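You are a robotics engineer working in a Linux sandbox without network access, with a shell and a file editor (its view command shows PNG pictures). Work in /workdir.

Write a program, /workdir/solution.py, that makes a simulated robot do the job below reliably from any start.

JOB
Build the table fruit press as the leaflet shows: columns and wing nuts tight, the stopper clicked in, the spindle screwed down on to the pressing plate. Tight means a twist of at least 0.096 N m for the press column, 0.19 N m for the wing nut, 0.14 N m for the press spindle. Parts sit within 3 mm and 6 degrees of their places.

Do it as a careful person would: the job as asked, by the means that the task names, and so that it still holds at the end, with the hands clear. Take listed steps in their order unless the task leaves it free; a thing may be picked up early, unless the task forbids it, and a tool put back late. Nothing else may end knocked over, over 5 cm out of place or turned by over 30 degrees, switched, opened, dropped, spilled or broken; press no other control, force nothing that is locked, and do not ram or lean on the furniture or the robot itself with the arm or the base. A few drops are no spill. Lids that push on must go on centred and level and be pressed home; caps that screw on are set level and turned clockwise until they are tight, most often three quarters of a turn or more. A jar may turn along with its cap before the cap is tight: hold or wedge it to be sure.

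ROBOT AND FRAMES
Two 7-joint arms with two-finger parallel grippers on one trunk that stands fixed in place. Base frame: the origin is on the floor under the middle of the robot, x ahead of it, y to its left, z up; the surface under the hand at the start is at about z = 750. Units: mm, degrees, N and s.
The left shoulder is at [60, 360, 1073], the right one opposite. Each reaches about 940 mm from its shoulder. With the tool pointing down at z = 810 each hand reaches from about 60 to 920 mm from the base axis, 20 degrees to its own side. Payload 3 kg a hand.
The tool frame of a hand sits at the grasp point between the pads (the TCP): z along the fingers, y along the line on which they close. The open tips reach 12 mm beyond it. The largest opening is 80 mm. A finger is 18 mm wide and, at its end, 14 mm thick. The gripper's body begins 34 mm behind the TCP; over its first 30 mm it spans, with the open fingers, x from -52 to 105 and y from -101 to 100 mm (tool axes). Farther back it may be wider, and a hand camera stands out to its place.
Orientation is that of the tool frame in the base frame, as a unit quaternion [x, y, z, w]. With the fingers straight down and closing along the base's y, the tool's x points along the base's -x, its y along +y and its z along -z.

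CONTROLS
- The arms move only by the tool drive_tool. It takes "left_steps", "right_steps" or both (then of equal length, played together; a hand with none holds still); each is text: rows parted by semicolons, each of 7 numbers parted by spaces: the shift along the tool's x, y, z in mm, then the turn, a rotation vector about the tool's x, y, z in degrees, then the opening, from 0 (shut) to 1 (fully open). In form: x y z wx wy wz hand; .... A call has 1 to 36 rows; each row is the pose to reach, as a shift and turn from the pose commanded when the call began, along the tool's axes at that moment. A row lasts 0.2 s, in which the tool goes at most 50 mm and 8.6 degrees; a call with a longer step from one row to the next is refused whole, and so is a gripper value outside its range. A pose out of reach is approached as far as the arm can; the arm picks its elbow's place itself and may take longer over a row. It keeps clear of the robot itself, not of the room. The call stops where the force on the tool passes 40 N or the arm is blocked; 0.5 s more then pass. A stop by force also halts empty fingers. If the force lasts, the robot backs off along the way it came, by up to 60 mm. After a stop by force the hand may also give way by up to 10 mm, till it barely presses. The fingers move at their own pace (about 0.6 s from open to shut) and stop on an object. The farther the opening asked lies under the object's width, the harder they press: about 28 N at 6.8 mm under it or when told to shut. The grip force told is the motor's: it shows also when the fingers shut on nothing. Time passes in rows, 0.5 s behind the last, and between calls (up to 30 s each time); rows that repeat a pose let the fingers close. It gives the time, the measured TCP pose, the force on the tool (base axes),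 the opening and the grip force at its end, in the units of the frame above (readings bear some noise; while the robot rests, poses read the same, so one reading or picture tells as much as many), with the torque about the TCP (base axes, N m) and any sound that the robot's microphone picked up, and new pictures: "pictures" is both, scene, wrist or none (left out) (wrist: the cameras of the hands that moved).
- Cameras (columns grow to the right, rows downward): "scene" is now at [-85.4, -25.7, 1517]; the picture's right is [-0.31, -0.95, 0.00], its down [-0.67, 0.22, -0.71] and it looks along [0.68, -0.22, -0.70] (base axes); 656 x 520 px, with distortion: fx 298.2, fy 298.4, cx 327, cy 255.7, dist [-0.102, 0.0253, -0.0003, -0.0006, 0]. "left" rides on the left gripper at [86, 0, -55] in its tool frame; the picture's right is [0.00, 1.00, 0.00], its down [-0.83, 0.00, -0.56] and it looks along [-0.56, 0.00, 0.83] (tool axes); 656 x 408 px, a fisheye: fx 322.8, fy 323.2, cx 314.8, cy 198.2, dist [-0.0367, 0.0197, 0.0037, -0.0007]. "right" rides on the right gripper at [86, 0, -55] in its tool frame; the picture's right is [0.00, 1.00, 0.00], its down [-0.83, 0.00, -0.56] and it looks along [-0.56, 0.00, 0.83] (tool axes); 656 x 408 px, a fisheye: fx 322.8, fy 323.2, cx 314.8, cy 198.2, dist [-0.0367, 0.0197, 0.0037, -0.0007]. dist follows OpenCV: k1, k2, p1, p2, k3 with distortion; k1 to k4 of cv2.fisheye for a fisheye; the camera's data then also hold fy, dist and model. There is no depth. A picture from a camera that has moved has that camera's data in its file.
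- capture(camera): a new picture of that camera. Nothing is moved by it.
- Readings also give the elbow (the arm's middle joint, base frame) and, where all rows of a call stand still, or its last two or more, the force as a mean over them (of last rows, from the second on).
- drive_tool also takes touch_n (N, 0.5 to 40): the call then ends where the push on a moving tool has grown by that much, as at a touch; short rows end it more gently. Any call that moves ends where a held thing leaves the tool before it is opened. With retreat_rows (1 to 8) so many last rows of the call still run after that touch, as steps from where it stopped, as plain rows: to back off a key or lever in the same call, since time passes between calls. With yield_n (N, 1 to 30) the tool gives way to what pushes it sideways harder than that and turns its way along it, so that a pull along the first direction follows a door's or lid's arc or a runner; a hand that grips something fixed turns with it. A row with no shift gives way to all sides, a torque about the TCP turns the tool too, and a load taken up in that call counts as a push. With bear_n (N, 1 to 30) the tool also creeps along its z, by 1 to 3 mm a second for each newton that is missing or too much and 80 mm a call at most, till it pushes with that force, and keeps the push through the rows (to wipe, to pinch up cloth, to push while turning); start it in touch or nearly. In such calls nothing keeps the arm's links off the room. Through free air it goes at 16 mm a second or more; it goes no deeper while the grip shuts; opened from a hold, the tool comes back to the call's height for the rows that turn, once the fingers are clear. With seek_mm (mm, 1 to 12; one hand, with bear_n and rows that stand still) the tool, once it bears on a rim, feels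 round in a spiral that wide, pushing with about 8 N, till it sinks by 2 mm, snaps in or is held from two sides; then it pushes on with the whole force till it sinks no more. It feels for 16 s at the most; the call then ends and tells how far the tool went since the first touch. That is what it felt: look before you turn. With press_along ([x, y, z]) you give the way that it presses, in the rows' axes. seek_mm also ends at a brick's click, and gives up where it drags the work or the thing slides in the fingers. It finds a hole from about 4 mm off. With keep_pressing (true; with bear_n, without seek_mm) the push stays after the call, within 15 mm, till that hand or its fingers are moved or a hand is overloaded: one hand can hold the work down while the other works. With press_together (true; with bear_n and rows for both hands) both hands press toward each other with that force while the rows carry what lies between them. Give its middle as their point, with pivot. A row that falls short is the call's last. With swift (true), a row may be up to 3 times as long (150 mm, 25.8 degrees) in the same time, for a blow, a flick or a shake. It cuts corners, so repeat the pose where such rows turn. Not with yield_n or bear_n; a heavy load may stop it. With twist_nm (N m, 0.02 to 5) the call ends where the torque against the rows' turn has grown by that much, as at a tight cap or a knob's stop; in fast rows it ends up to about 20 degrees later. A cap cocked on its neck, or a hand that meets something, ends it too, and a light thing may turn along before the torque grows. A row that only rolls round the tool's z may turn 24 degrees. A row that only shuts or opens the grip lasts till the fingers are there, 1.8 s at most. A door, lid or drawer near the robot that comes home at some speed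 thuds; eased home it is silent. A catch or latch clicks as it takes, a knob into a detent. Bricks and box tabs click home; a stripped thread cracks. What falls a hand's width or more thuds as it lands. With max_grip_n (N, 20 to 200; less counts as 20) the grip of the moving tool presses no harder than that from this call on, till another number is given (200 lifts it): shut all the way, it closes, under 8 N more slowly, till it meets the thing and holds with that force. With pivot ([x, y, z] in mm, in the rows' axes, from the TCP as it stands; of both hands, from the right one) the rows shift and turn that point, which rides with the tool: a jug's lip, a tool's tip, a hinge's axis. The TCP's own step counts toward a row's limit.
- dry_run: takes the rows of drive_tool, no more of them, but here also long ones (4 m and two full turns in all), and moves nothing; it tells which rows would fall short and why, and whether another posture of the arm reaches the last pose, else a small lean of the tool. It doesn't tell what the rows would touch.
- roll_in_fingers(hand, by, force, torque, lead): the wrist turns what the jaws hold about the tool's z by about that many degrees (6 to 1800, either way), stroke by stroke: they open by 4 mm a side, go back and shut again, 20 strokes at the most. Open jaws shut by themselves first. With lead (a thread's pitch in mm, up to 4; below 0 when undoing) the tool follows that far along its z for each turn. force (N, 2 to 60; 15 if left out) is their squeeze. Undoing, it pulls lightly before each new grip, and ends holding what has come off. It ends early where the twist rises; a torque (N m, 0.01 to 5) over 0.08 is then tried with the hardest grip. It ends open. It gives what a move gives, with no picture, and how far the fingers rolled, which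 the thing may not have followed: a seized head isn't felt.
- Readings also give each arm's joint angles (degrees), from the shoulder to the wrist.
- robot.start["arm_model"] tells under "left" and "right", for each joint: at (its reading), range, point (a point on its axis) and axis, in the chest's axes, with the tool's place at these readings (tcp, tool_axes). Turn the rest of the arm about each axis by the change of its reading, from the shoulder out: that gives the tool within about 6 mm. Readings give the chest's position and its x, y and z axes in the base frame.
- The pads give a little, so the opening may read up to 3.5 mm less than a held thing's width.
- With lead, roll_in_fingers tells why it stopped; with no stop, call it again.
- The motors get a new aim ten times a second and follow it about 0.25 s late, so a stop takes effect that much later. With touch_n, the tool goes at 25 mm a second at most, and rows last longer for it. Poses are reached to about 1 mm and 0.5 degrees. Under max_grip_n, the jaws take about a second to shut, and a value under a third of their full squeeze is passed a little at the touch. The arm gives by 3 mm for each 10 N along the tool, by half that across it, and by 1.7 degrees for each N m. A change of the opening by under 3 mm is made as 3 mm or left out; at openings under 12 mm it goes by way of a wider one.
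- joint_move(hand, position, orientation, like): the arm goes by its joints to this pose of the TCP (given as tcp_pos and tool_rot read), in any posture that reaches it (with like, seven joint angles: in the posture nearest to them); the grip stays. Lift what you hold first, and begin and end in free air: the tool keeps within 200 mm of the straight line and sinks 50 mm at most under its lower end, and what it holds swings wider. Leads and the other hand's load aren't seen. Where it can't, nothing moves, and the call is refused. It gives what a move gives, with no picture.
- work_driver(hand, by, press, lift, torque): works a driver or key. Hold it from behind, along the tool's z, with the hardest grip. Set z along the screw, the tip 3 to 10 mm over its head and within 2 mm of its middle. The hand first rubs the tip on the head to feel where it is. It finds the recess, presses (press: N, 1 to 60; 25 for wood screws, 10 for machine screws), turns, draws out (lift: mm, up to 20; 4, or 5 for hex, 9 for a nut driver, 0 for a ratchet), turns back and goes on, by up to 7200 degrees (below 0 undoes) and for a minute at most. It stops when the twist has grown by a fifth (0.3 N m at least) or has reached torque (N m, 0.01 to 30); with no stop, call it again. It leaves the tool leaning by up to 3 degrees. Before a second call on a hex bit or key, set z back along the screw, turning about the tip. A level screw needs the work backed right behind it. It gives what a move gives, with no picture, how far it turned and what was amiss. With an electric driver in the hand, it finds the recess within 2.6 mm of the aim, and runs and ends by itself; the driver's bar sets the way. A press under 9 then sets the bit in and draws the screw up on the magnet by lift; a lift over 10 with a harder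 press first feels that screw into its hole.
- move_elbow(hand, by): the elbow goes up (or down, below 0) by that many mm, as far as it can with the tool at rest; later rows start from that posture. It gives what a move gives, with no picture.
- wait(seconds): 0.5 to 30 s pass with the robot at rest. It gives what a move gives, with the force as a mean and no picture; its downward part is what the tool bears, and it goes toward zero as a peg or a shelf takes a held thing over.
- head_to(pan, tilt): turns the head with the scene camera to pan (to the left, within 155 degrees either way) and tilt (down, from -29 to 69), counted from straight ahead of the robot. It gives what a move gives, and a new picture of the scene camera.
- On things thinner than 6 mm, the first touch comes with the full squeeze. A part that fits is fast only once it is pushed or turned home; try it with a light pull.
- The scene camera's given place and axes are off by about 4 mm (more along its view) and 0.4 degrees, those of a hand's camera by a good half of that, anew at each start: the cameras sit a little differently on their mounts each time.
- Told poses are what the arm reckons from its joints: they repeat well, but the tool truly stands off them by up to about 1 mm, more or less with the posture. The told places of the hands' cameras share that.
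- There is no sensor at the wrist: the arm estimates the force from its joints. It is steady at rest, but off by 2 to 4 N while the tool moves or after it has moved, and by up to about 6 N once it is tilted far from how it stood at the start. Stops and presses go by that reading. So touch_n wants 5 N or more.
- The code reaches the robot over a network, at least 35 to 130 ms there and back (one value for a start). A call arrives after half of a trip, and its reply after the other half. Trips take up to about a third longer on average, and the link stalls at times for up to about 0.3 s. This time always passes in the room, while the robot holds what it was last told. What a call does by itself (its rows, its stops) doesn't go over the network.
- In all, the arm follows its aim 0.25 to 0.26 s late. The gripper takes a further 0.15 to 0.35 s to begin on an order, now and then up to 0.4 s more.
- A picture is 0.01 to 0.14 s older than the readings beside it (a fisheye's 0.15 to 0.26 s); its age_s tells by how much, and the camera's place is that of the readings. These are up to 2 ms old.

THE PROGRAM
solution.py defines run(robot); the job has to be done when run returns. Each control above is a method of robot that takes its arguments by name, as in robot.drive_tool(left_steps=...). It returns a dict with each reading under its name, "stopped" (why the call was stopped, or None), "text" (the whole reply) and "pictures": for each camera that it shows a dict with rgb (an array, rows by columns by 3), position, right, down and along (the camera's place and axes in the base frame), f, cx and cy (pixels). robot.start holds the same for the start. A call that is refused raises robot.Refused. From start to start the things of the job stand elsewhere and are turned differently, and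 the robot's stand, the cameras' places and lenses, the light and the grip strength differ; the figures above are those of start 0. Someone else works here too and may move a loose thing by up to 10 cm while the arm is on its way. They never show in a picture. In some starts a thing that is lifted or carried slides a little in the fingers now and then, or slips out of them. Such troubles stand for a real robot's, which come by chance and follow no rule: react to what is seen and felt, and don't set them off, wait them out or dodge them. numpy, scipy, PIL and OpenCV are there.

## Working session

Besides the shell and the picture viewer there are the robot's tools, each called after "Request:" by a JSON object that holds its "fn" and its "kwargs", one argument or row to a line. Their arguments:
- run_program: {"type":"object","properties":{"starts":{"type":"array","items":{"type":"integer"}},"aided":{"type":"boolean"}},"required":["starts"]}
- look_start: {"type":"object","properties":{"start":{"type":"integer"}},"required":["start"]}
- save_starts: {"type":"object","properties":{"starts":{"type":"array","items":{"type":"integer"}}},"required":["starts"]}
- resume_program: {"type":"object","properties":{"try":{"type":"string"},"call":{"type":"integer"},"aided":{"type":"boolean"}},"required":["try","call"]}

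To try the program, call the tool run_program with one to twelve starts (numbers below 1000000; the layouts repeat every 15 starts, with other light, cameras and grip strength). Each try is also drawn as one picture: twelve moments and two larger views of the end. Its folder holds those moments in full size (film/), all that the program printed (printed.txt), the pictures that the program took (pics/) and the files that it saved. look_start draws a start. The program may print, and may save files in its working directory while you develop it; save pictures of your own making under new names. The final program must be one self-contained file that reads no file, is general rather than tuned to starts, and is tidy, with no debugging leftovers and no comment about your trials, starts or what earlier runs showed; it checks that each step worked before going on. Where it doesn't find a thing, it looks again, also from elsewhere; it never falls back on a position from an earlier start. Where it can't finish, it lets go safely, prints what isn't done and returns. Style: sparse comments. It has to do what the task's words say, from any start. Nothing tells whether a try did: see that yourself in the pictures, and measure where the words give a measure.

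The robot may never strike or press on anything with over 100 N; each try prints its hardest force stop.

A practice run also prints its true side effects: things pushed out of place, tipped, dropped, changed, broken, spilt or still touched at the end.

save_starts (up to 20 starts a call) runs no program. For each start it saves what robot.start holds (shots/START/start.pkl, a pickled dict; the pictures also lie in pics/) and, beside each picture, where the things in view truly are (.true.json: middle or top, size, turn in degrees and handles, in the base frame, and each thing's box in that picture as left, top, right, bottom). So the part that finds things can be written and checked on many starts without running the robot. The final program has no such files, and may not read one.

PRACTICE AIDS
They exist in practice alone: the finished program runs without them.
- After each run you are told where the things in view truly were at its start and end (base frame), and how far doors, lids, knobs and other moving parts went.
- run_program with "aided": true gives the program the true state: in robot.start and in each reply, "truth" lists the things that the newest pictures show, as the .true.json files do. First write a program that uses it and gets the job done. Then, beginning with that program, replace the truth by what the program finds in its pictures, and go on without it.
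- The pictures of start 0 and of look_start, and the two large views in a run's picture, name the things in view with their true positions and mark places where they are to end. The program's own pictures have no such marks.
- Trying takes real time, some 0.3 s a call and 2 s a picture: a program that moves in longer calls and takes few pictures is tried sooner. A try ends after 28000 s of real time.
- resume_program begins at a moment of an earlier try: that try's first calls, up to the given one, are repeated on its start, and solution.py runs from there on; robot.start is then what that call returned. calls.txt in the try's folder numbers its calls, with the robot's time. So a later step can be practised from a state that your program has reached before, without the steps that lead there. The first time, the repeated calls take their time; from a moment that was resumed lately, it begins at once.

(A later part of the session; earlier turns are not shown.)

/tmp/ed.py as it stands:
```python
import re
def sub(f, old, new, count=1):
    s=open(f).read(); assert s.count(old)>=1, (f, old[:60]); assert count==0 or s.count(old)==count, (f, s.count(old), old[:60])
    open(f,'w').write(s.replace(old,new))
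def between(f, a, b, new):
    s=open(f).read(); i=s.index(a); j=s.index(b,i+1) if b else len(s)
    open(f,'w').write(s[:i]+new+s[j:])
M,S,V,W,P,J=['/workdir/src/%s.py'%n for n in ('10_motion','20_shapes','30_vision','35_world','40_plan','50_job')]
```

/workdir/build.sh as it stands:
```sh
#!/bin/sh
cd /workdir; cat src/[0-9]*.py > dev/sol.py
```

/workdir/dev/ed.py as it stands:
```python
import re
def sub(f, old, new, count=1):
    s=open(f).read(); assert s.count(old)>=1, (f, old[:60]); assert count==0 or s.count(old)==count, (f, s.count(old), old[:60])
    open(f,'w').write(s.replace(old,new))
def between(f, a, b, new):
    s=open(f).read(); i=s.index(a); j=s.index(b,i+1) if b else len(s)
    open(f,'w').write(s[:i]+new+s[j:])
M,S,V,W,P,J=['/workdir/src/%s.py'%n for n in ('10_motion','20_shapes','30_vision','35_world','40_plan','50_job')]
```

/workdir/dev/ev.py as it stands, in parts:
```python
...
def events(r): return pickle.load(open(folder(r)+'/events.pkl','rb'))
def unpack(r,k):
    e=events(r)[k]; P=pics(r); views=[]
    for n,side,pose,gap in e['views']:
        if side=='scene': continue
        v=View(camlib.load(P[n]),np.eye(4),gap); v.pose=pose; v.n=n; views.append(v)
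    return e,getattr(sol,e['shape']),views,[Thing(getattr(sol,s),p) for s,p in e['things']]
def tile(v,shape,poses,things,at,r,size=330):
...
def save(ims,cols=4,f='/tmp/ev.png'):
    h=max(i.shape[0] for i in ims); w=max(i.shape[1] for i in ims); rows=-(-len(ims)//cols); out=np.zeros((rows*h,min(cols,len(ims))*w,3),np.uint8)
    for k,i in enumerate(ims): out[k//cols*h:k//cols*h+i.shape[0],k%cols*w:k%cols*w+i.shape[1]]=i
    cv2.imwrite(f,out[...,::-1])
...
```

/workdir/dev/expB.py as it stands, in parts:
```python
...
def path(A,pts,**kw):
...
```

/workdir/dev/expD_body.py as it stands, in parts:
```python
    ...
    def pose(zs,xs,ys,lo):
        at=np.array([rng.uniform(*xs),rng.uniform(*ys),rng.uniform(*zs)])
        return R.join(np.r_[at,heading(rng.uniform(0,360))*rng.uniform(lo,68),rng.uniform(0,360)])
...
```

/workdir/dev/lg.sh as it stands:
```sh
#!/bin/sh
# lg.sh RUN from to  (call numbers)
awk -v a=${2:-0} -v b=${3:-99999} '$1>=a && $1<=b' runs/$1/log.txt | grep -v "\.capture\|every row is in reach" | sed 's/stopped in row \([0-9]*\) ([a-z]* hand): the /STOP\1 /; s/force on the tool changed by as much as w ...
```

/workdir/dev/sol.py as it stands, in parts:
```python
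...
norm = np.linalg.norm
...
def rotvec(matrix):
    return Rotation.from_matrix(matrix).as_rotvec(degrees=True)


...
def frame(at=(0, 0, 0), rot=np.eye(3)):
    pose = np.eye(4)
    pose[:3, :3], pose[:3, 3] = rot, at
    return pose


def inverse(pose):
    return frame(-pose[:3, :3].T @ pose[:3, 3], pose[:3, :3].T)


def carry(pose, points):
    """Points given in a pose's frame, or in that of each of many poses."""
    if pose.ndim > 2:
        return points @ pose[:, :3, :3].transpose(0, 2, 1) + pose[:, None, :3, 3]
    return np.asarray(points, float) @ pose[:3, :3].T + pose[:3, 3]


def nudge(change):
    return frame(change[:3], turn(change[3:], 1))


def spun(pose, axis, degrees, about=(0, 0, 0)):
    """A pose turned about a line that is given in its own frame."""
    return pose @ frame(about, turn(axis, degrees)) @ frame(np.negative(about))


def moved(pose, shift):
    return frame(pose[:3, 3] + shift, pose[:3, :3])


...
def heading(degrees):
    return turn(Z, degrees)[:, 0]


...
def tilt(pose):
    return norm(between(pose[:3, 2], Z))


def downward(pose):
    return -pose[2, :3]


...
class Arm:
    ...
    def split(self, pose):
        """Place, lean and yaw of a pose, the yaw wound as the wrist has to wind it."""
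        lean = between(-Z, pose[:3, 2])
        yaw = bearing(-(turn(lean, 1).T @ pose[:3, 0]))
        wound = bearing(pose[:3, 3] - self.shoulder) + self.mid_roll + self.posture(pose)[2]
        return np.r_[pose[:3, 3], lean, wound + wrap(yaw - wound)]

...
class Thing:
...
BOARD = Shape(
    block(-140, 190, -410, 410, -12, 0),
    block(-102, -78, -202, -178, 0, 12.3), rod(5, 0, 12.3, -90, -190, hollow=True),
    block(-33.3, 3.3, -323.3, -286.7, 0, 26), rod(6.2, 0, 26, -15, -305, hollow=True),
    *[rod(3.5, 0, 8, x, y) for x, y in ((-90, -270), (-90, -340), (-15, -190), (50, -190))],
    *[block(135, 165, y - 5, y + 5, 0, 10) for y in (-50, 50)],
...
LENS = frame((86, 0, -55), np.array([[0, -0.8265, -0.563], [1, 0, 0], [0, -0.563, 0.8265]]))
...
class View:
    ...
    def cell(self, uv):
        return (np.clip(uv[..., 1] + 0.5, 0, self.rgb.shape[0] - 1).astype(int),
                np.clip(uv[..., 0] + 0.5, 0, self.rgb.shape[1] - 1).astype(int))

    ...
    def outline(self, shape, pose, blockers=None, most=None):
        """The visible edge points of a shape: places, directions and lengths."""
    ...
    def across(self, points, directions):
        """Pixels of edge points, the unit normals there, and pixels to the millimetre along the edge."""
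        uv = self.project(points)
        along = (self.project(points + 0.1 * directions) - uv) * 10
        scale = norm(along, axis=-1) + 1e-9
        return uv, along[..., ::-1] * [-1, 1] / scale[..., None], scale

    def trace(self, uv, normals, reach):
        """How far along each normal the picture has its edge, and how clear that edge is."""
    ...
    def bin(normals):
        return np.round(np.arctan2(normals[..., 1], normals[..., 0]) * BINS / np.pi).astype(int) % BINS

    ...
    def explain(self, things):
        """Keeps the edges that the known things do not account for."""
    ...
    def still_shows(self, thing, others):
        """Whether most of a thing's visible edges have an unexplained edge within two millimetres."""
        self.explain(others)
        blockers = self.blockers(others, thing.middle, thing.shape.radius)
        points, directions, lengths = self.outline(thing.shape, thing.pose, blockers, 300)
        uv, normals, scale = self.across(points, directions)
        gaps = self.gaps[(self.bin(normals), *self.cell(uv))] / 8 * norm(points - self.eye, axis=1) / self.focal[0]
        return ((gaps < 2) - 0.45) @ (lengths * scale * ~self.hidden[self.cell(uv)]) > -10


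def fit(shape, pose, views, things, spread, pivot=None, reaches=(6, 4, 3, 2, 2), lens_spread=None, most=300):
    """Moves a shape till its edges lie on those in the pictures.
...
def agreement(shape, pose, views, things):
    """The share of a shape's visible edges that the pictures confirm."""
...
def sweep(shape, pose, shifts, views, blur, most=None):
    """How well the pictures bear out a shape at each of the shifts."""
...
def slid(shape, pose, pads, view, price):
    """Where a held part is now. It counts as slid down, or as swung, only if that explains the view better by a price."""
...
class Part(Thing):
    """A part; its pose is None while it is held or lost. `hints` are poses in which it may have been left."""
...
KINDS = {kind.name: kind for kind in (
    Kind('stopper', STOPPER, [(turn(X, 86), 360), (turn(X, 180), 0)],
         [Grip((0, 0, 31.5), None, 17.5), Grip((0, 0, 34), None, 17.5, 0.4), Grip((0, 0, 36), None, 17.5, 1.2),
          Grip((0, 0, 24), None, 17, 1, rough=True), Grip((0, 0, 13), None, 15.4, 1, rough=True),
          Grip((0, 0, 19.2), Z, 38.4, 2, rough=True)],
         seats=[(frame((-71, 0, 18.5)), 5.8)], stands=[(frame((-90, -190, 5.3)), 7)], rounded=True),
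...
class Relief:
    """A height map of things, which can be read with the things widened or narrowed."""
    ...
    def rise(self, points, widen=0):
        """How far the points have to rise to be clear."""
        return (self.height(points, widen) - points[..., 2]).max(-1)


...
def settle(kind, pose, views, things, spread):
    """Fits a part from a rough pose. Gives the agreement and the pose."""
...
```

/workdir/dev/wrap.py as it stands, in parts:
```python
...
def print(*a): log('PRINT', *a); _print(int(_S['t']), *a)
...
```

```bash
cd /workdir/dev; cat > t27.py <<'E'
"""still_shows and slid on the events of runs: python3 t27.py GLOB"""
from ev import *
import collections
n=collections.Counter()
for d in sorted(glob.glob('/workdir/runs/'+sys.argv[1])):
    run=os.path.basename(d); E=events(run); first=True
    for k,e in enumerate(E):
        if e['tag']=='imprint': first=True
        if e['tag']=='fit:pick':
            e,shape,views,things=unpack(run,k); r=views[0].still_shows(Thing(shape,e['p1']),things); n['pick',bool(r)]+=1
            if not r: print(run,k,e['shape'],'NOT STILL')
        if e['tag']=='see_load' and first:
            first=False
            e,shape,views,things=unpack(run,k); v=views[0]; pads=v.told@inverse(LENS)@frame(3*Z); t=time.time()
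            for price in (.02,.04,.09):
                p=slid(shape,e['p0'],pads,v,price); ch=norm((p-e['p0'])[:3,3])>.1; n[price,bool(ch)]+=1
                if not ch: break
                print(run,k,e['shape'],price,(p-e['p0'])[:3,3],rotvec(p[:3,:3]@e['p0'][:3,:3].T),'%.1fs'%(time.time()-t))
print(n)
E
timeout 550 python3 t27.py '014_*'
```

```text
014_start17 60 SLAT NOT STILL
014_start17 121 SPINDLE 0.02 [-2.27 -0.49 -7.29] [ 0.   16.46 -1.1 ] 0.2s
014_start17 121 SPINDLE 0.04 [-2.27 -0.49 -7.29] [ 0.   16.46 -1.1 ] 0.4s
014_start17 121 SPINDLE 0.09 [-0.   -0.53 -7.98] [0. 0. 0.] 0.6s
014_start19 52 SLAT NOT STILL
014_start20 18 STOPPER 0.02 [-2.68  2.67 -0.05] [ 4.23  4.25 -0.02] 0.1s
014_start20 24 NUT 0.02 [-0.51  1.75 -2.65] [ 7.29  1.74 -0.24] 0.2s
014_start20 24 NUT 0.04 [-0.51  1.75 -2.65] [ 7.29  1.74 -0.24] 0.3s
014_start20 30 SPINDLE 0.02 [-0.4   0.24  1.36] [ 5.27  9.08 -0.03] 0.2s
014_start20 49 SLAT 0.02 [3.85 1.25 0.09] [ 0.92 -2.85 -0.  ] 0.1s
014_start22 31 NUT 0.02 [-1.04  0.14  3.69] [ -2.46 -17.83  -0.01] 0.1s
014_start22 45 SPINDLE 0.02 [7.9  7.76 1.23] [ 10.51 -10.7   -0.02] 0.1s
014_start22 45 SPINDLE 0.04 [7.9  7.76 1.23] [ 10.51 -10.7   -0.02] 0.3s
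014_start26 32 NUT 0.02 [-1.13 -0.45  3.32] [  6.81 -16.66   0.05] 0.1s
014_start26 50 SPINDLE 0.02 [-0.05  0.72 10.13] [13.5   0.2   0.06] 0.2s
014_start26 61 SPINDLE 0.02 [ 0.03 -0.02 -8.  ] [0. 0. 0.] 0.2s
014_start26 61 SPINDLE 0.04 [ 0.03 -0.02 -8.  ] [0. 0. 0.] 0.3s
014_start27 16 STOPPER 0.02 [-0.11 -0.06 -0.98] [-2.27  3.89  0.  ] 0.1s
014_start27 34 SPINDLE 0.02 [-3.54  5.83 -1.07] [ 7.7   4.67 -0.06] 0.1s
014_start27 34 SPINDLE 0.04 [-3.54  5.83 -1.07] [ 7.7   4.67 -0.06] 0.3s
014_start27 65 SLAT 0.02 [ -4.69   6.57 -12.05] [4.87 3.5  0.02] 0.1s
014_start27 65 SLAT 0.04 [ -4.69   6.57 -12.05] [4.87 3.5  0.02] 0.2s
014_start27 65 SLAT 0.09 [  0.03   0.02 -13.  ] [0. 0. 0.] 0.3s
014_start27 90 SLAT 0.02 [ -0.03   0.02 -12.5 ] [0. 0. 0.] 0.1s
014_start27 90 SLAT 0.04 [ -0.03   0.02 -12.5 ] [0. 0. 0.] 0.2s
014_start27 90 SLAT 0.09 [ -0.03   0.02 -12.5 ] [0. 0. 0.] 0.3s
014_start28 26 NUT 0.02 [ 4.48 -3.1  -1.8 ] [-16.72 -22.99  -2.02] 0.1s
014_start28 40 SPINDLE 0.02 [-0.02 -0.01 -9.  ] [0. 0. 0.] 0.1s
014_start28 40 SPINDLE 0.04 [-0.02 -0.01 -9.  ] [0. 0. 0.] 0.3s
Counter({('pick', True): 144, (0.02, False): 116, (0.02, True): 16, (0.04, True): 8, (0.04, False): 8, (0.09, False): 5, (0.09, True): 3, ('pick', False): 2})
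```

```bash
cd /workdir/dev; cat > t28.py <<'E'
from ev import *
ims=[]
for a in sys.argv[1:]:
    run,k,price=a.split(':'); run=run if '_' in run else '014_start'+run
    e,shape,views,things=unpack(run,int(k)); v=views[0]; pads=v.told@inverse(LENS)@frame(3*Z)
    p=slid(shape,e['p0'],pads,v,float(price)) if float(price) else e['p1']
    im=tile(v,shape,[(e['p0'],(255,0,0)),(p,(0,255,255))],things,carry(p,shape.middle),shape.radius*1.2+10,400); cv2.putText(im,a,(3,14),0,.45,(0,255,0),1); ims.append(im)
save(ims,3)
E
python3 t28.py 17:121:.09 22:45:.04 26:61:.04 27:34:.04 28:40:.04 20:24:.04 17:60:0 19:52:0 25:53:0; cd ..; W=200 sh dev/lg.sh 014_start17 0 9999 | grep -A12 "EV121 "
```

```text
 399 453.2 EV121 see_load SPINDLE 0.28 [682.3 -420.6 767.7] t86.2 y-2 d[-3.2 -0.7 -9.8] r[0 25 -1.7] 
 399 453.2 > enter
 400 454.3 .r put/enter n1 [658.6 -491.5 785.8] L4 Y180 g9.4 F [0 0 2] T0.08 q [-122, -68, -152] 
 401 455.5 .r enter/feel n5 [658.5 -491.5 780.9] L4 Y180 g9.0 F [-1 1 -2] T0.08 q [-122, -68, -152] STOP3 touch
 401 455.5 < enter True left 0.4
 402 457.0 .r let_go/fingers n2 [658.6 -491.1 780.8] L4 Y180 g22.0 F [0 1 0] T0.10 q [-122, -68, -152] 
 403 458.4 .r let_go/back_off n4 [658.5 -488.3 815.9] L4 Y180 g22.0 F [0 1 0] T-0.01 q [-119, -66, -152] 
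 404 460.1 .r back_off/raise_elbow n1 [659 -488.3 816.1] L4 Y180 g22.0 F [1 1 1] T-0.01 q [-157, -28, -172] 
 404 460.1 > find spindle
 406 462.4 .r travel/go n5 [710.3 -467.1 880.4] L0 Y165 g80.0 F [-1 2 1] T0.20 q [-138, -33, -154] 
 409 465.0 .r travel/go n8 [672.4 -482.9 881.2] L0 Y60 g80.0 F [0 2 -0] T0.09 q [-138, -31, -51] 
 410 465.0 EV122 find SPINDLE 0.32 [677.4 -306 767.6] t86.0 y-84 
 412 472.3 .r travel/go n9 [644.5 -308.7 883.2] L17 Y15 g80.0 F [0 1 1] T0.25 q [-130, -33, 12] 
```

View /tmp/ev.png

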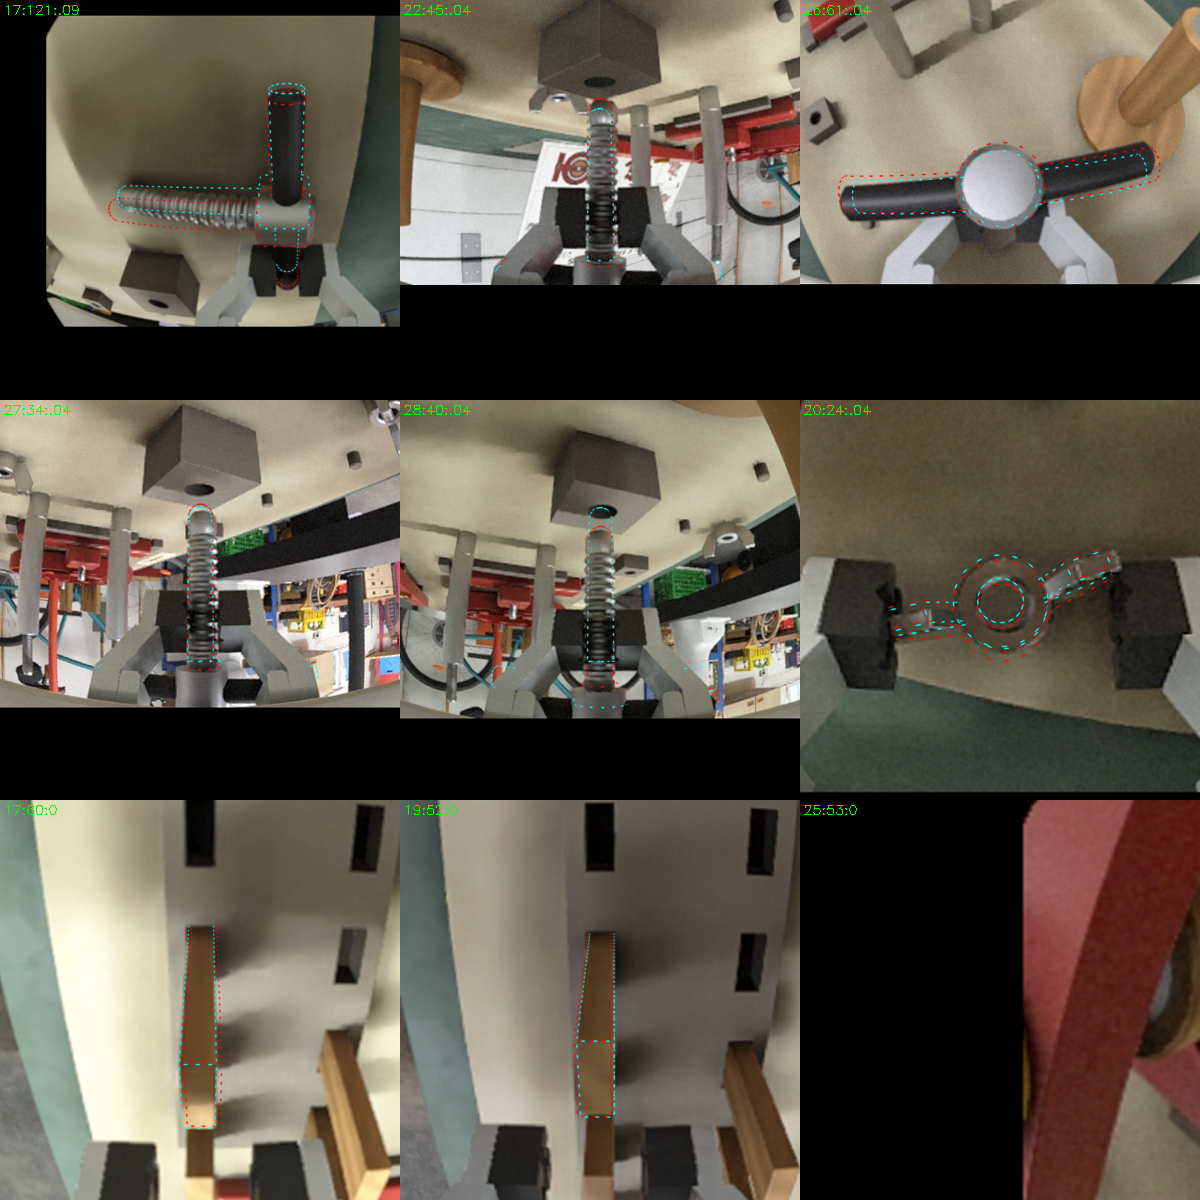

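```bash
cd /workdir/dev; cat > t29.py <<'E'
from ev import *
import collections
def shares(v,thing,others):
    blockers = v.blockers(others, thing.middle, thing.shape.radius)
    points, directions, lengths = v.outline(thing.shape, thing.pose, blockers, 300)
    if not len(points): return 0,0,0
    uv, normals, scale = v.across(points, directions)
    gaps = v.gaps[(v.bin(normals), *v.cell(uv))] / 8 * norm(points - v.eye, axis=1) / v.focal[0]
    w=lengths * scale * ~v.hidden[v.cell(uv)]
    off,clear=v.trace(uv,normals,3)
    return (gaps<2)@w/(w.sum()+20), np.minimum(clear*4,1)@w/(w.sum()+20), w.sum()
res=collections.defaultdict(list)
for d in sorted(glob.glob('/workdir/runs/'+sys.argv[1])):
    run=os.path.basename(d); E=events(run)
    for k,e in enumerate(E):
        if e['tag']=='fit:pick' and e['shape'] in('SLAT','COLUMN','BAR'):
            e,shape,views,things=unpack(run,k); v=views[0]; v.explain(things)
            a=shares(v,Thing(shape,e['p1']),things)
            f=[shares(v,Thing(shape,moved(e['p1'],20*heading(x))),things) for x in (10,130,250)]
            res[e['shape']].append((run[-2:],k,np.array(a),np.median(f,0),np.max(f,0)))
for s,r in res.items():
    print(s,len(r),np.median([x[3] for x in r],0))
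    for x in sorted(r,key=lambda x:x[2][0])[:7]: print('   %s EV%d %s | false med %s max %s'%x)
E
timeout 550 python3 t29.py '014_*'
```

```text
COLUMN 7 [  0.11   0.48 400.2 ]
   23 EV20 [  0.74   0.94 539.15] | false med [  0.16   0.48 393.56] max [  0.26   0.51 546.06]
   23 EV12 [  0.77   0.9  550.48] | false med [  0.11   0.4  396.45] max [  0.12   0.55 534.25]
   25 EV13 [  0.84   0.89 561.43] | false med [  0.09   0.48 420.62] max [  0.12   0.48 556.71]
   29 EV13 [  0.87   0.9  584.02] | false med [  0.11   0.5  448.39] max [  0.2    0.64 564.84]
   25 EV19 [  0.87   0.91 549.56] | false med [  0.24   0.53 400.2 ] max [  0.33   0.53 555.65]
   15 EV12 [  0.88   0.92 559.86] | false med [  0.11   0.28 403.44] max [  0.14   0.47 552.13]
   15 EV18 [  0.9    0.85 542.9 ] | false med [  0.21   0.29 399.61] max [  0.34   0.53 555.03]
BAR 4 [   0.06    0.33 1021.98]
   25 EV32 [  0.92   0.95 976.07] | false med [   0.05    0.36 1018.93] max [   0.06    0.48 1207.78]
   25 EV36 [  0.94   0.96 974.36] | false med [   0.08    0.42 1025.02] max [   0.08    0.48 1237.83]
   15 EV32 [  0.94   0.96 984.91] | false med [   0.06    0.22 1027.32] max [   0.07    0.22 1185.27]
   23 EV33 [  0.95   0.95 965.87] | false med [   0.04    0.31 1005.71] max [   0.06    0.49 1166.38]
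SLAT 82 [  0.1    0.33 409.88]
   19 EV52 [  0.35   0.92 359.78] | false med [  0.     0.21 359.72] max [  0.03   0.27 361.95]
   17 EV60 [  0.36   0.9  312.91] | false med [  0.11   0.28 412.71] max [  0.26   0.3  431.54]
   19 EV44 [  0.41   0.94 302.79] | false med [  0.07   0.28 395.7 ] max [  0.41   0.47 474.81]
   27 EV86 [  0.48   0.85 356.6 ] | false med [  0.09   0.24 503.62] max [  0.26   0.27 506.29]
   16 EV91 [  0.49   0.95 403.28] | false med [  0.18   0.31 404.4 ] max [  0.26   0.46 465.15]
   22 EV92 [  0.49   0.95 399.58] | false med [  0.04   0.3  398.76] max [  0.21   0.43 480.75]
   27 EV45 [  0.5    0.56 323.69] | false med [  0.17   0.32 426.29] max [  0.19   0.53 481.08]
```

```bash
cd /workdir/dev; sed -i "s/e\['shape'\] in('SLAT','COLUMN','BAR')/e['shape'] not in('SLAT','COLUMN','BAR')/; s/f=\[shares(v,Thing(shape,moved(e\['p1'\],20\*heading(x))),things) for x in (10,130,250)\]/f=[shares(v,Thing(shape,(lambda p:fit(shape,p,[v],things,(2,2,.01,.01,.01,4),frame(p[:3,3]),(6,4,3,2)))(moved(e['p1'],35*heading(x)))),things) for x in (10,130,250)]/; s/\[:7\]/[:5]/" t29.py; timeout 550 python3 t29.py '014_*'
```

```text
PLATE 5 [  0.05   0.29 928.06]
   17 EV109 [   0.93    0.96 1047.04] | false med [  0.04   0.21 961.89] max [   0.06    0.27 1045.82]
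   23 EV27 [   0.94    0.96 1000.62] | false med [  0.09   0.45 853.08] max [  0.09   0.45 977.51]
   25 EV26 [  0.95   0.96 910.29] | false med [  0.09   0.35 928.06] max [  0.21   0.47 952.4 ]
   19 EV114 [  0.97   0.97 994.88] | false med [  0.03   0.29 978.25] max [   0.07    0.33 1013.72]
   15 EV26 [  0.97   0.97 847.65] | false med [  0.05   0.26 911.39] max [  0.09   0.35 950.44]
NUT 9 [  0.02   0.45 437.36]
   20 EV21 [  0.78   0.92 512.7 ] | false med [  0.06   0.64 529.01] max [  0.17   0.76 588.9 ]
   28 EV23 [  0.79   0.86 517.24] | false med [  0.25   0.46 389.59] max [  0.27   0.63 406.23]
   22 EV28 [  0.8    0.85 487.2 ] | false med [  0.07   0.55 478.54] max [  0.12   0.63 493.66]
   26 EV34 [  0.83   0.92 491.13] | false med [  0.     0.45 487.39] max [  0.     0.53 504.81]
   26 EV29 [  0.87   0.88 497.18] | false med [  0.02   0.64 479.89] max [  0.05   0.73 506.64]
SPINDLE 18 [  0.13   0.39 654.31]
   15 EV52 [  0.63   0.65 578.86] | false med [  0.02   0.08 584.8 ] max [  0.16   0.29 702.93]
   20 EV27 [  0.68   0.83 685.22] | false med [  0.2    0.48 708.94] max [  0.21   0.57 902.61]
   26 EV57 [  0.7    0.79 819.56] | false med [  0.17   0.64 737.03] max [   0.23    0.74 1108.26]
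   15 EV54 [  0.74   0.81 569.95] | false med [  0.02   0.11 576.39] max [  0.21   0.29 701.09]
   26 EV52 [  0.75   0.76 816.57] | false med [  0.11   0.67 724.83] max [   0.23    0.72 1095.11]
STOPPER 17 [  0.03   0.46 425.53]
   29 EV24 [  0.66   0.83 305.75] | false med [  0.05   0.46 460.53] max [  0.11   0.71 542.52]
   28 EV13 [  0.69   0.77 544.44] | false med [  0.05   0.67 392.7 ] max [  0.17   0.82 545.67]
   22 EV18 [  0.73   0.78 296.05] | false med [  0.02   0.63 457.27] max [  0.11   0.67 534.3 ]
   29 EV19 [  0.78   0.87 508.29] | false med [  0.03   0.28 387.31] max [  0.07   0.47 580.97]
   29 EV26 [  0.82   0.85 297.58] | false med [  0.     0.56 460.66] max [  0.03   0.62 544.76]
HOOP 4 [   0.16    0.25 1374.75]
   28 EV120 [  0.84   0.72 687.15] | false med [   0.27    0.53 1004.01] max [   0.29    0.71 1079.51]
   17 EV101 [  0.92   0.8  648.44] | false med [  0.2    0.22 372.9 ] max [   0.23    0.35 1263.86]
   22 EV123 [   0.97    0.89 1963.7 ] | false med [   0.08    0.28 1876.62] max [   0.11    0.45 2351.36]
   19 EV107 [   0.98    0.68 1888.2 ] | false med [   0.11    0.18 1745.5 ] max [   0.13    0.21 2357.58]
```

```bash
cd /workdir/dev; python3 - <<'E'
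from ed import *
sub(V,'''        """Whether most of a thing's visible edges have an unexplained edge within two millimetres."""''','''        """Whether most of a thing's visible edges have an edge in the picture close by, best an unexplained one."""''')
sub(V,'''        return ((gaps < 2) - 0.45) @ (lengths * scale * ~self.hidden[self.cell(uv)]) > -10
''','''        clear = np.minimum(4 * self.trace(uv, normals, 3)[1], 1) if len(uv) else 0
        return ((gaps < 2) + clear - 1.05) @ (lengths * scale * ~self.hidden[self.cell(uv)]) > -10
''')
E
sh ../build.sh; python3 ev.py 014_start25 51:60 52:60 54:60; python3 - <<'E'
import sys; sys.path.insert(0,'/workdir/dev')
from ev import *
for k in (51,52,54):
    e,shape,views,things=unpack('014_start25',k); print(k,e['p1'][:3,3],tilt(e['p1']),downward(e['p1']),[t.pose[:3,3] for t in things if t.shape is BOARD])
E
```

```text
51 [ 528.4  -219.66  772.4 ] 99.50689793241395 [ 0.03 -0.99  0.17] [array([630.98, -59.96, 761.73])]
52 [ 528.28 -220.32  773.82] 101.08556734812487 [-0.01 -0.98  0.19] [array([630.98, -59.96, 761.73])]
54 [ 529.79 -209.56  767.15] 97.67938930457113 [ 0.03 -0.99  0.13] [array([630.98, -59.96, 761.73])]
```

View /tmp/ev.png

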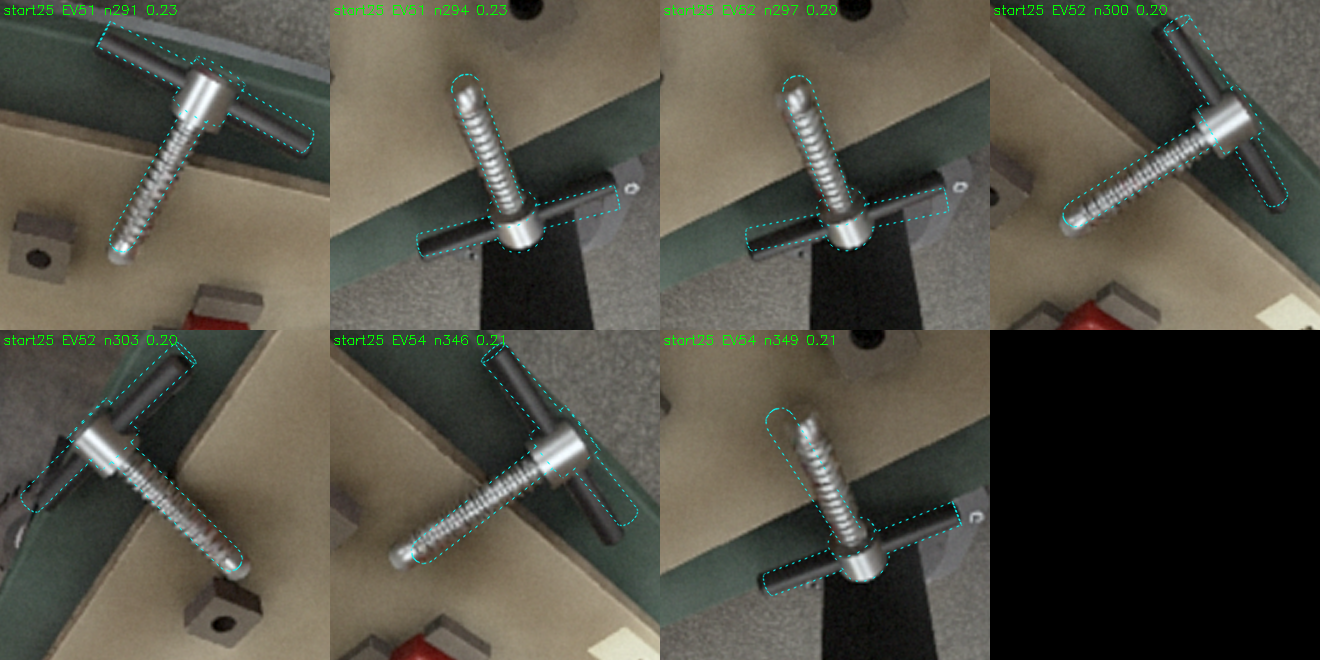

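```bash
cd /workdir/dev; python3 - <<'E'
import sys; sys.path.insert(0,'/workdir/dev')
from ev import *
kinds={v.shape:v for v in KINDS.values()}
for k in (51,52):
    e,shape,views,things=unpack('014_start25',k)
    things=[Part(kinds[t.shape],t.pose) if t.shape in kinds else t for t in things]
    for v in views: v.explain(things)
    ground=Relief([t for t in things if not isinstance(t,Part)])
    p=e['p1']
    for a in (-12,-8,-4,0,4,8,12):
        for dz in (-4,0):
            q=moved(spun(p,X,a,(0,0,70)),dz*Z)
            s,f=settle(KINDS['spindle'],q,views,things,(4,4,3,8,8,10))
            print(k,a,dz,'%.2f'%s,f[:3,3],round(tilt(f)),carry(f,(0,0,71)),'rise %.1f'%ground.rise(carry(f,shape.points),-2), 'rise3 %.1f'%ground.rise(carry(f,shape.points[::len(shape.points)//80+1]),-3))
E
```

```text
51 -12 -4 0.26 [ 530.02 -216.24  749.53] 83 [ 460.58 -203.92  757.74] rise 17.1 rise3 14.6
51 -12 0 0.20 [ 528.28 -219.97  753.44] 84 [ 459.85 -202.41  760.56] rise 13.1 rise3 10.8
51 -8 -4 0.19 [ 529.49 -219.81  758.51] 90 [ 460.35 -203.68  758.52] rise 8.4 rise3 6.6
51 -8 0 0.22 [ 528.94 -219.08  765.45] 94 [ 460.15 -202.37  759.94] rise 4.2 rise3 2.6
51 -4 -4 0.25 [ 529.7  -218.58  764.93] 96 [ 460.56 -204.06  757.9 ] rise 5.5 rise3 3.4
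51 -4 0 0.21 [ 528.93 -219.21  765.59] 95 [ 460.2  -202.35  759.82] rise 4.2 rise3 2.6
51 0 -4 0.20 [ 528.31 -219.71  772.13] 101 [ 460.67 -203.04  758.46] rise 1.6 rise3 -0.1
51 0 0 0.20 [ 527.82 -220.04  773.21] 101 [ 460.25 -203.08  759.47] rise 0.6 rise3 -1.0
51 4 -4 0.27 [ 528.53 -219.35  771.73] 101 [ 460.58 -203.96  758.03] rise 2.0 rise3 -0.1
51 4 0 0.21 [ 527.79 -220.04  773.23] 101 [ 460.23 -203.04  759.56] rise 0.5 rise3 -1.0
51 8 -4 0.26 [ 528.37 -219.4   772.5 ] 102 [ 460.6  -203.93  758.05] rise 1.8 rise3 -0.5
51 8 0 0.25 [ 524.93 -218.72  784.06] 111 [ 460.59 -202.39  758.88] rise 1.1 rise3 1.1
51 12 -4 0.26 [ 525.53 -218.31  782.85] 112 [ 461.53 -201.97  756.79] rise 4.3 rise3 3.1
51 12 0 0.24 [ 523.74 -219.07  786.76] 113 [ 460.49 -202.75  758.95] rise 1.0 rise3 1.0
52 -12 -4 0.14 [ 528.96 -219.21  749.98] 83 [ 460.52 -202.58  758.94] rise 16.5 rise3 14.3
52 -12 0 0.18 [ 530.06 -220.37  759.25] 89 [ 461.53 -201.92  761.09] rise 7.5 rise3 5.0
52 -8 -4 0.15 [ 529.25 -219.2   760.18] 91 [ 460.26 -202.48  759.43] rise 7.1 rise3 5.6
52 -8 0 0.17 [ 530.24 -220.14  760.5 ] 89 [ 461.62 -201.94  761.26] rise 6.3 rise3 4.3
52 -4 -4 0.15 [ 529.69 -218.93  763.12] 93 [ 460.71 -202.64  759.04] rise 5.8 rise3 4.3
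52 -4 0 0.15 [ 528.61 -221.62  771.96] 100 [ 461.28 -203.06  759.2 ] rise 1.3 rise3 -0.2
52 0 -4 0.17 [ 527.42 -220.23  774.  ] 103 [ 460.37 -203.76  757.45] rise 2.5 rise3 -0.2
52 0 0 0.17 [ 528.59 -221.18  773.13] 101 [ 461.39 -202.86  759.38] rise 0.7 rise3 -0.9
52 4 -4 0.17 [ 527.4  -220.24  774.04] 104 [ 460.37 -203.76  757.42] rise 2.5 rise3 -0.2
52 4 0 0.17 [ 528.59 -221.02  773.41] 101 [ 461.42 -202.83  759.32] rise 0.6 rise3 -1.0
52 8 -4 0.17 [ 527.39 -220.25  774.04] 104 [ 460.36 -203.76  757.44] rise 2.5 rise3 -0.2
52 8 0 0.18 [ 525.81 -218.06  781.75] 108 [ 460.29 -202.12  759.52] rise 0.5 rise3 -4.8
52 12 -4 0.17 [ 525.75 -218.08  781.94] 109 [ 460.4  -202.23  759.15] rise 0.8 rise3 0.8
52 12 0 0.16 [ 523.62 -219.1   786.93] 113 [ 460.42 -202.63  759.08] rise 0.8 rise3 0.8
```

```bash
cd /workdir/dev; python3 - <<'E'
import sys; sys.path.insert(0,'/workdir/dev')
from ev import *
ims=[]
for k in (51,52):
    e,shape,views,things=unpack('014_start25',k)
    B=[t for t in things if t.shape is BOARD][0]
    p=e['p1']; q=spun(p,X,9,(0,0,70))
    for v in views:
        im=tile(v,BOARD,[(B.pose,(255,0,0))],[],carry(p,shape.middle),75,440); im2=tile(v,shape,[(q,(0,255,255))],[],carry(p,shape.middle),75,440)
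        m=(im2[...,0]<im[...,0].astype(int)-20)&(im2[...,1]>150); im[m]=im2[m]; ims.append(im)
        d=fit(BOARD,B.pose,[v],[t for t in things if t is not B],(3,3,3,.01,.01,1),B.pose,(6,4,3,2),most=800); print(v.n,(d-B.pose)[:3,3],v.eye)
save(ims,3)
E
cd ..; W=200 sh dev/lg.sh 014_start25 288 304; grep lens runs/014_start25/log.txt
```

```text
291 [ 0.75  0.93 -0.37] [ 385.52 -238.25  935.17]
294 [ 0.04  1.4  -1.6 ] [ 587.37 -264.82  934.77]
297 [ 0.03  1.44 -1.66] [ 587.27 -264.62  933.57]
300 [ 0.4   0.67 -0.37] [ 413.23 -288.32  933.87]
303 [0.8  1.01 0.23] [ 435.03 -115.09  934.17]
 288 434.6 EV50 inspect NUT 0.34 [632.2 -165.4 913.1] t0.6 y41 d[-0.1 0.1 0.2] r[0.2 -0.6 34.6] 
 288 434.6 < confirm True 
 288 434.6 real 2235 cpu 82 MB 202
 288 434.6 > mount spindle
 288 434.6 > find spindle
 290 437.1 .r travel/go n8 [465.4 -217 877.5] L0 Y15 g79.8 F [1 0 -1] T-0.02 q [7, 0, 4] 
 293 440.8 .r travel/go n14 [514.2 -223.3 877.3] L0 Y150 g79.8 F [0 0 0] T0.22 q [4, -1, -132] 
 294 440.8 EV51 find SPINDLE 0.23 [528.4 -219.7 772.4] t99.5 y-104 
 296 449.8 .r travel/go n3 [514.1 -223.5 876.1] L0 Y150 g79.8 F [0 0 1] T0.20 q [4, -1, -132] 
 299 453.0 .r travel/go n12 [471.4 -229.5 875.7] L0 Y45 g79.8 F [-1 0 -1] T0.09 q [6, 0, -26] 
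 302 455.5 .r travel/go n8 [476.7 -187.5 876.5] L0 Y-60 g79.8 F [1 0 1] T0.13 q [4, 0, 82] 
 303 455.5 EV52 find SPINDLE 0.20 [528.3 -220.3 773.8] t101.1 y-105 
  60   84.5 lens [(array([-0.2,  3. , -1.1]), array([ 0.3,  0.6, -0.2])), (array([0.1, 3.5, 1.1]), array([ 0.1, -0. ,  0.2]))]
```

View /tmp/ev.png

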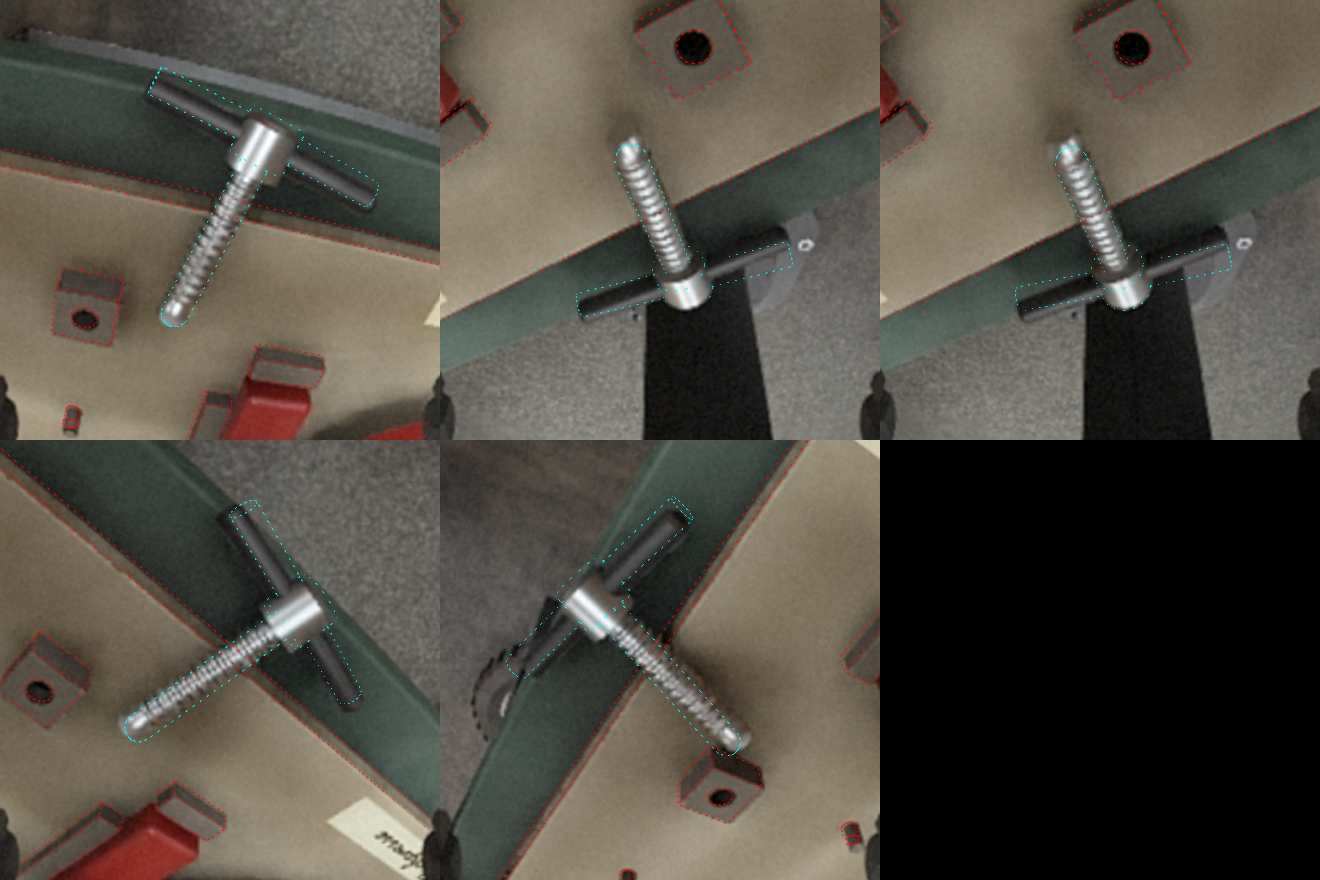

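```bash
cd /workdir/dev; timeout 500 python3 - <<'E'
import sys; sys.path.insert(0,'/workdir/dev')
from ev import *
kinds={v.shape:v for v in KINDS.values()}
rng=np.random.default_rng(0); ims=[]
e,shape,views,things=unpack('014_start25',52); e1,_,v1,_=unpack('014_start25',51)
things=[Part(kinds[t.shape],t.pose) if t.shape in kinds else t for t in things]
for v in views+v1: v.explain(things)
ground=Relief([t for t in things if not isinstance(t,Part)])
p=e['p1']; piv=frame(carry(p,(0,0,60)),p[:3,:3])
def P(x): return piv@nudge(x)@inverse(piv)@p
for vs in (views,v1):
  mu=np.zeros(6); C=np.diag(np.array([3,3,3,7,5,8.])**2)
  for it,blur in enumerate([3,3,2.5,2,2,1.5,1.5,1,1,.7,.7,.5,.5]):
    xs=rng.multivariate_normal(mu,C,150); s=np.array([sweep(shape,P(x),np.zeros((1,3)),vs,blur,200)[0] for x in xs]); el=xs[np.argsort(-s)[:20]]
    C=.5*C+.5*(el-mu).T@(el-mu)/20; mu=el.mean(0)
  f=P(mu); print(mu,'%.2f'%agreement(shape,f,vs,things),[round(agreement(shape,f,[v],things),2) for v in views+v1],f[:3,3],tilt(f),downward(f),carry(f,(0,0,71)),ground.rise(carry(f,shape.points),-2))
  for v in vs: ims.append(tile(v,shape,[(f,(0,255,255))],things,carry(f,shape.middle),60,400))
save(ims,3)
E
```

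```text
[-0.03  1.86 -2.78  3.86  2.5  -9.51] 0.31 [np.float64(0.4), np.float64(0.2), np.float64(0.31), np.float64(0.23), np.float64(0.4)] [ 530.21 -218.37  780.27] 105.09976950355548 [ 0.14 -0.96  0.26] [ 463.27 -203.62  761.78] -1.05792493151489
[-0.01  1.77 -3.33  1.77  3.04 -9.89] 0.32 [np.float64(0.4), np.float64(0.17), np.float64(0.27), np.float64(0.22), np.float64(0.4)] [ 531.41 -217.96  778.22] 103.05838003347822 [ 0.14 -0.96  0.23] [ 463.69 -203.88  762.18] -1.5976146958232675
```

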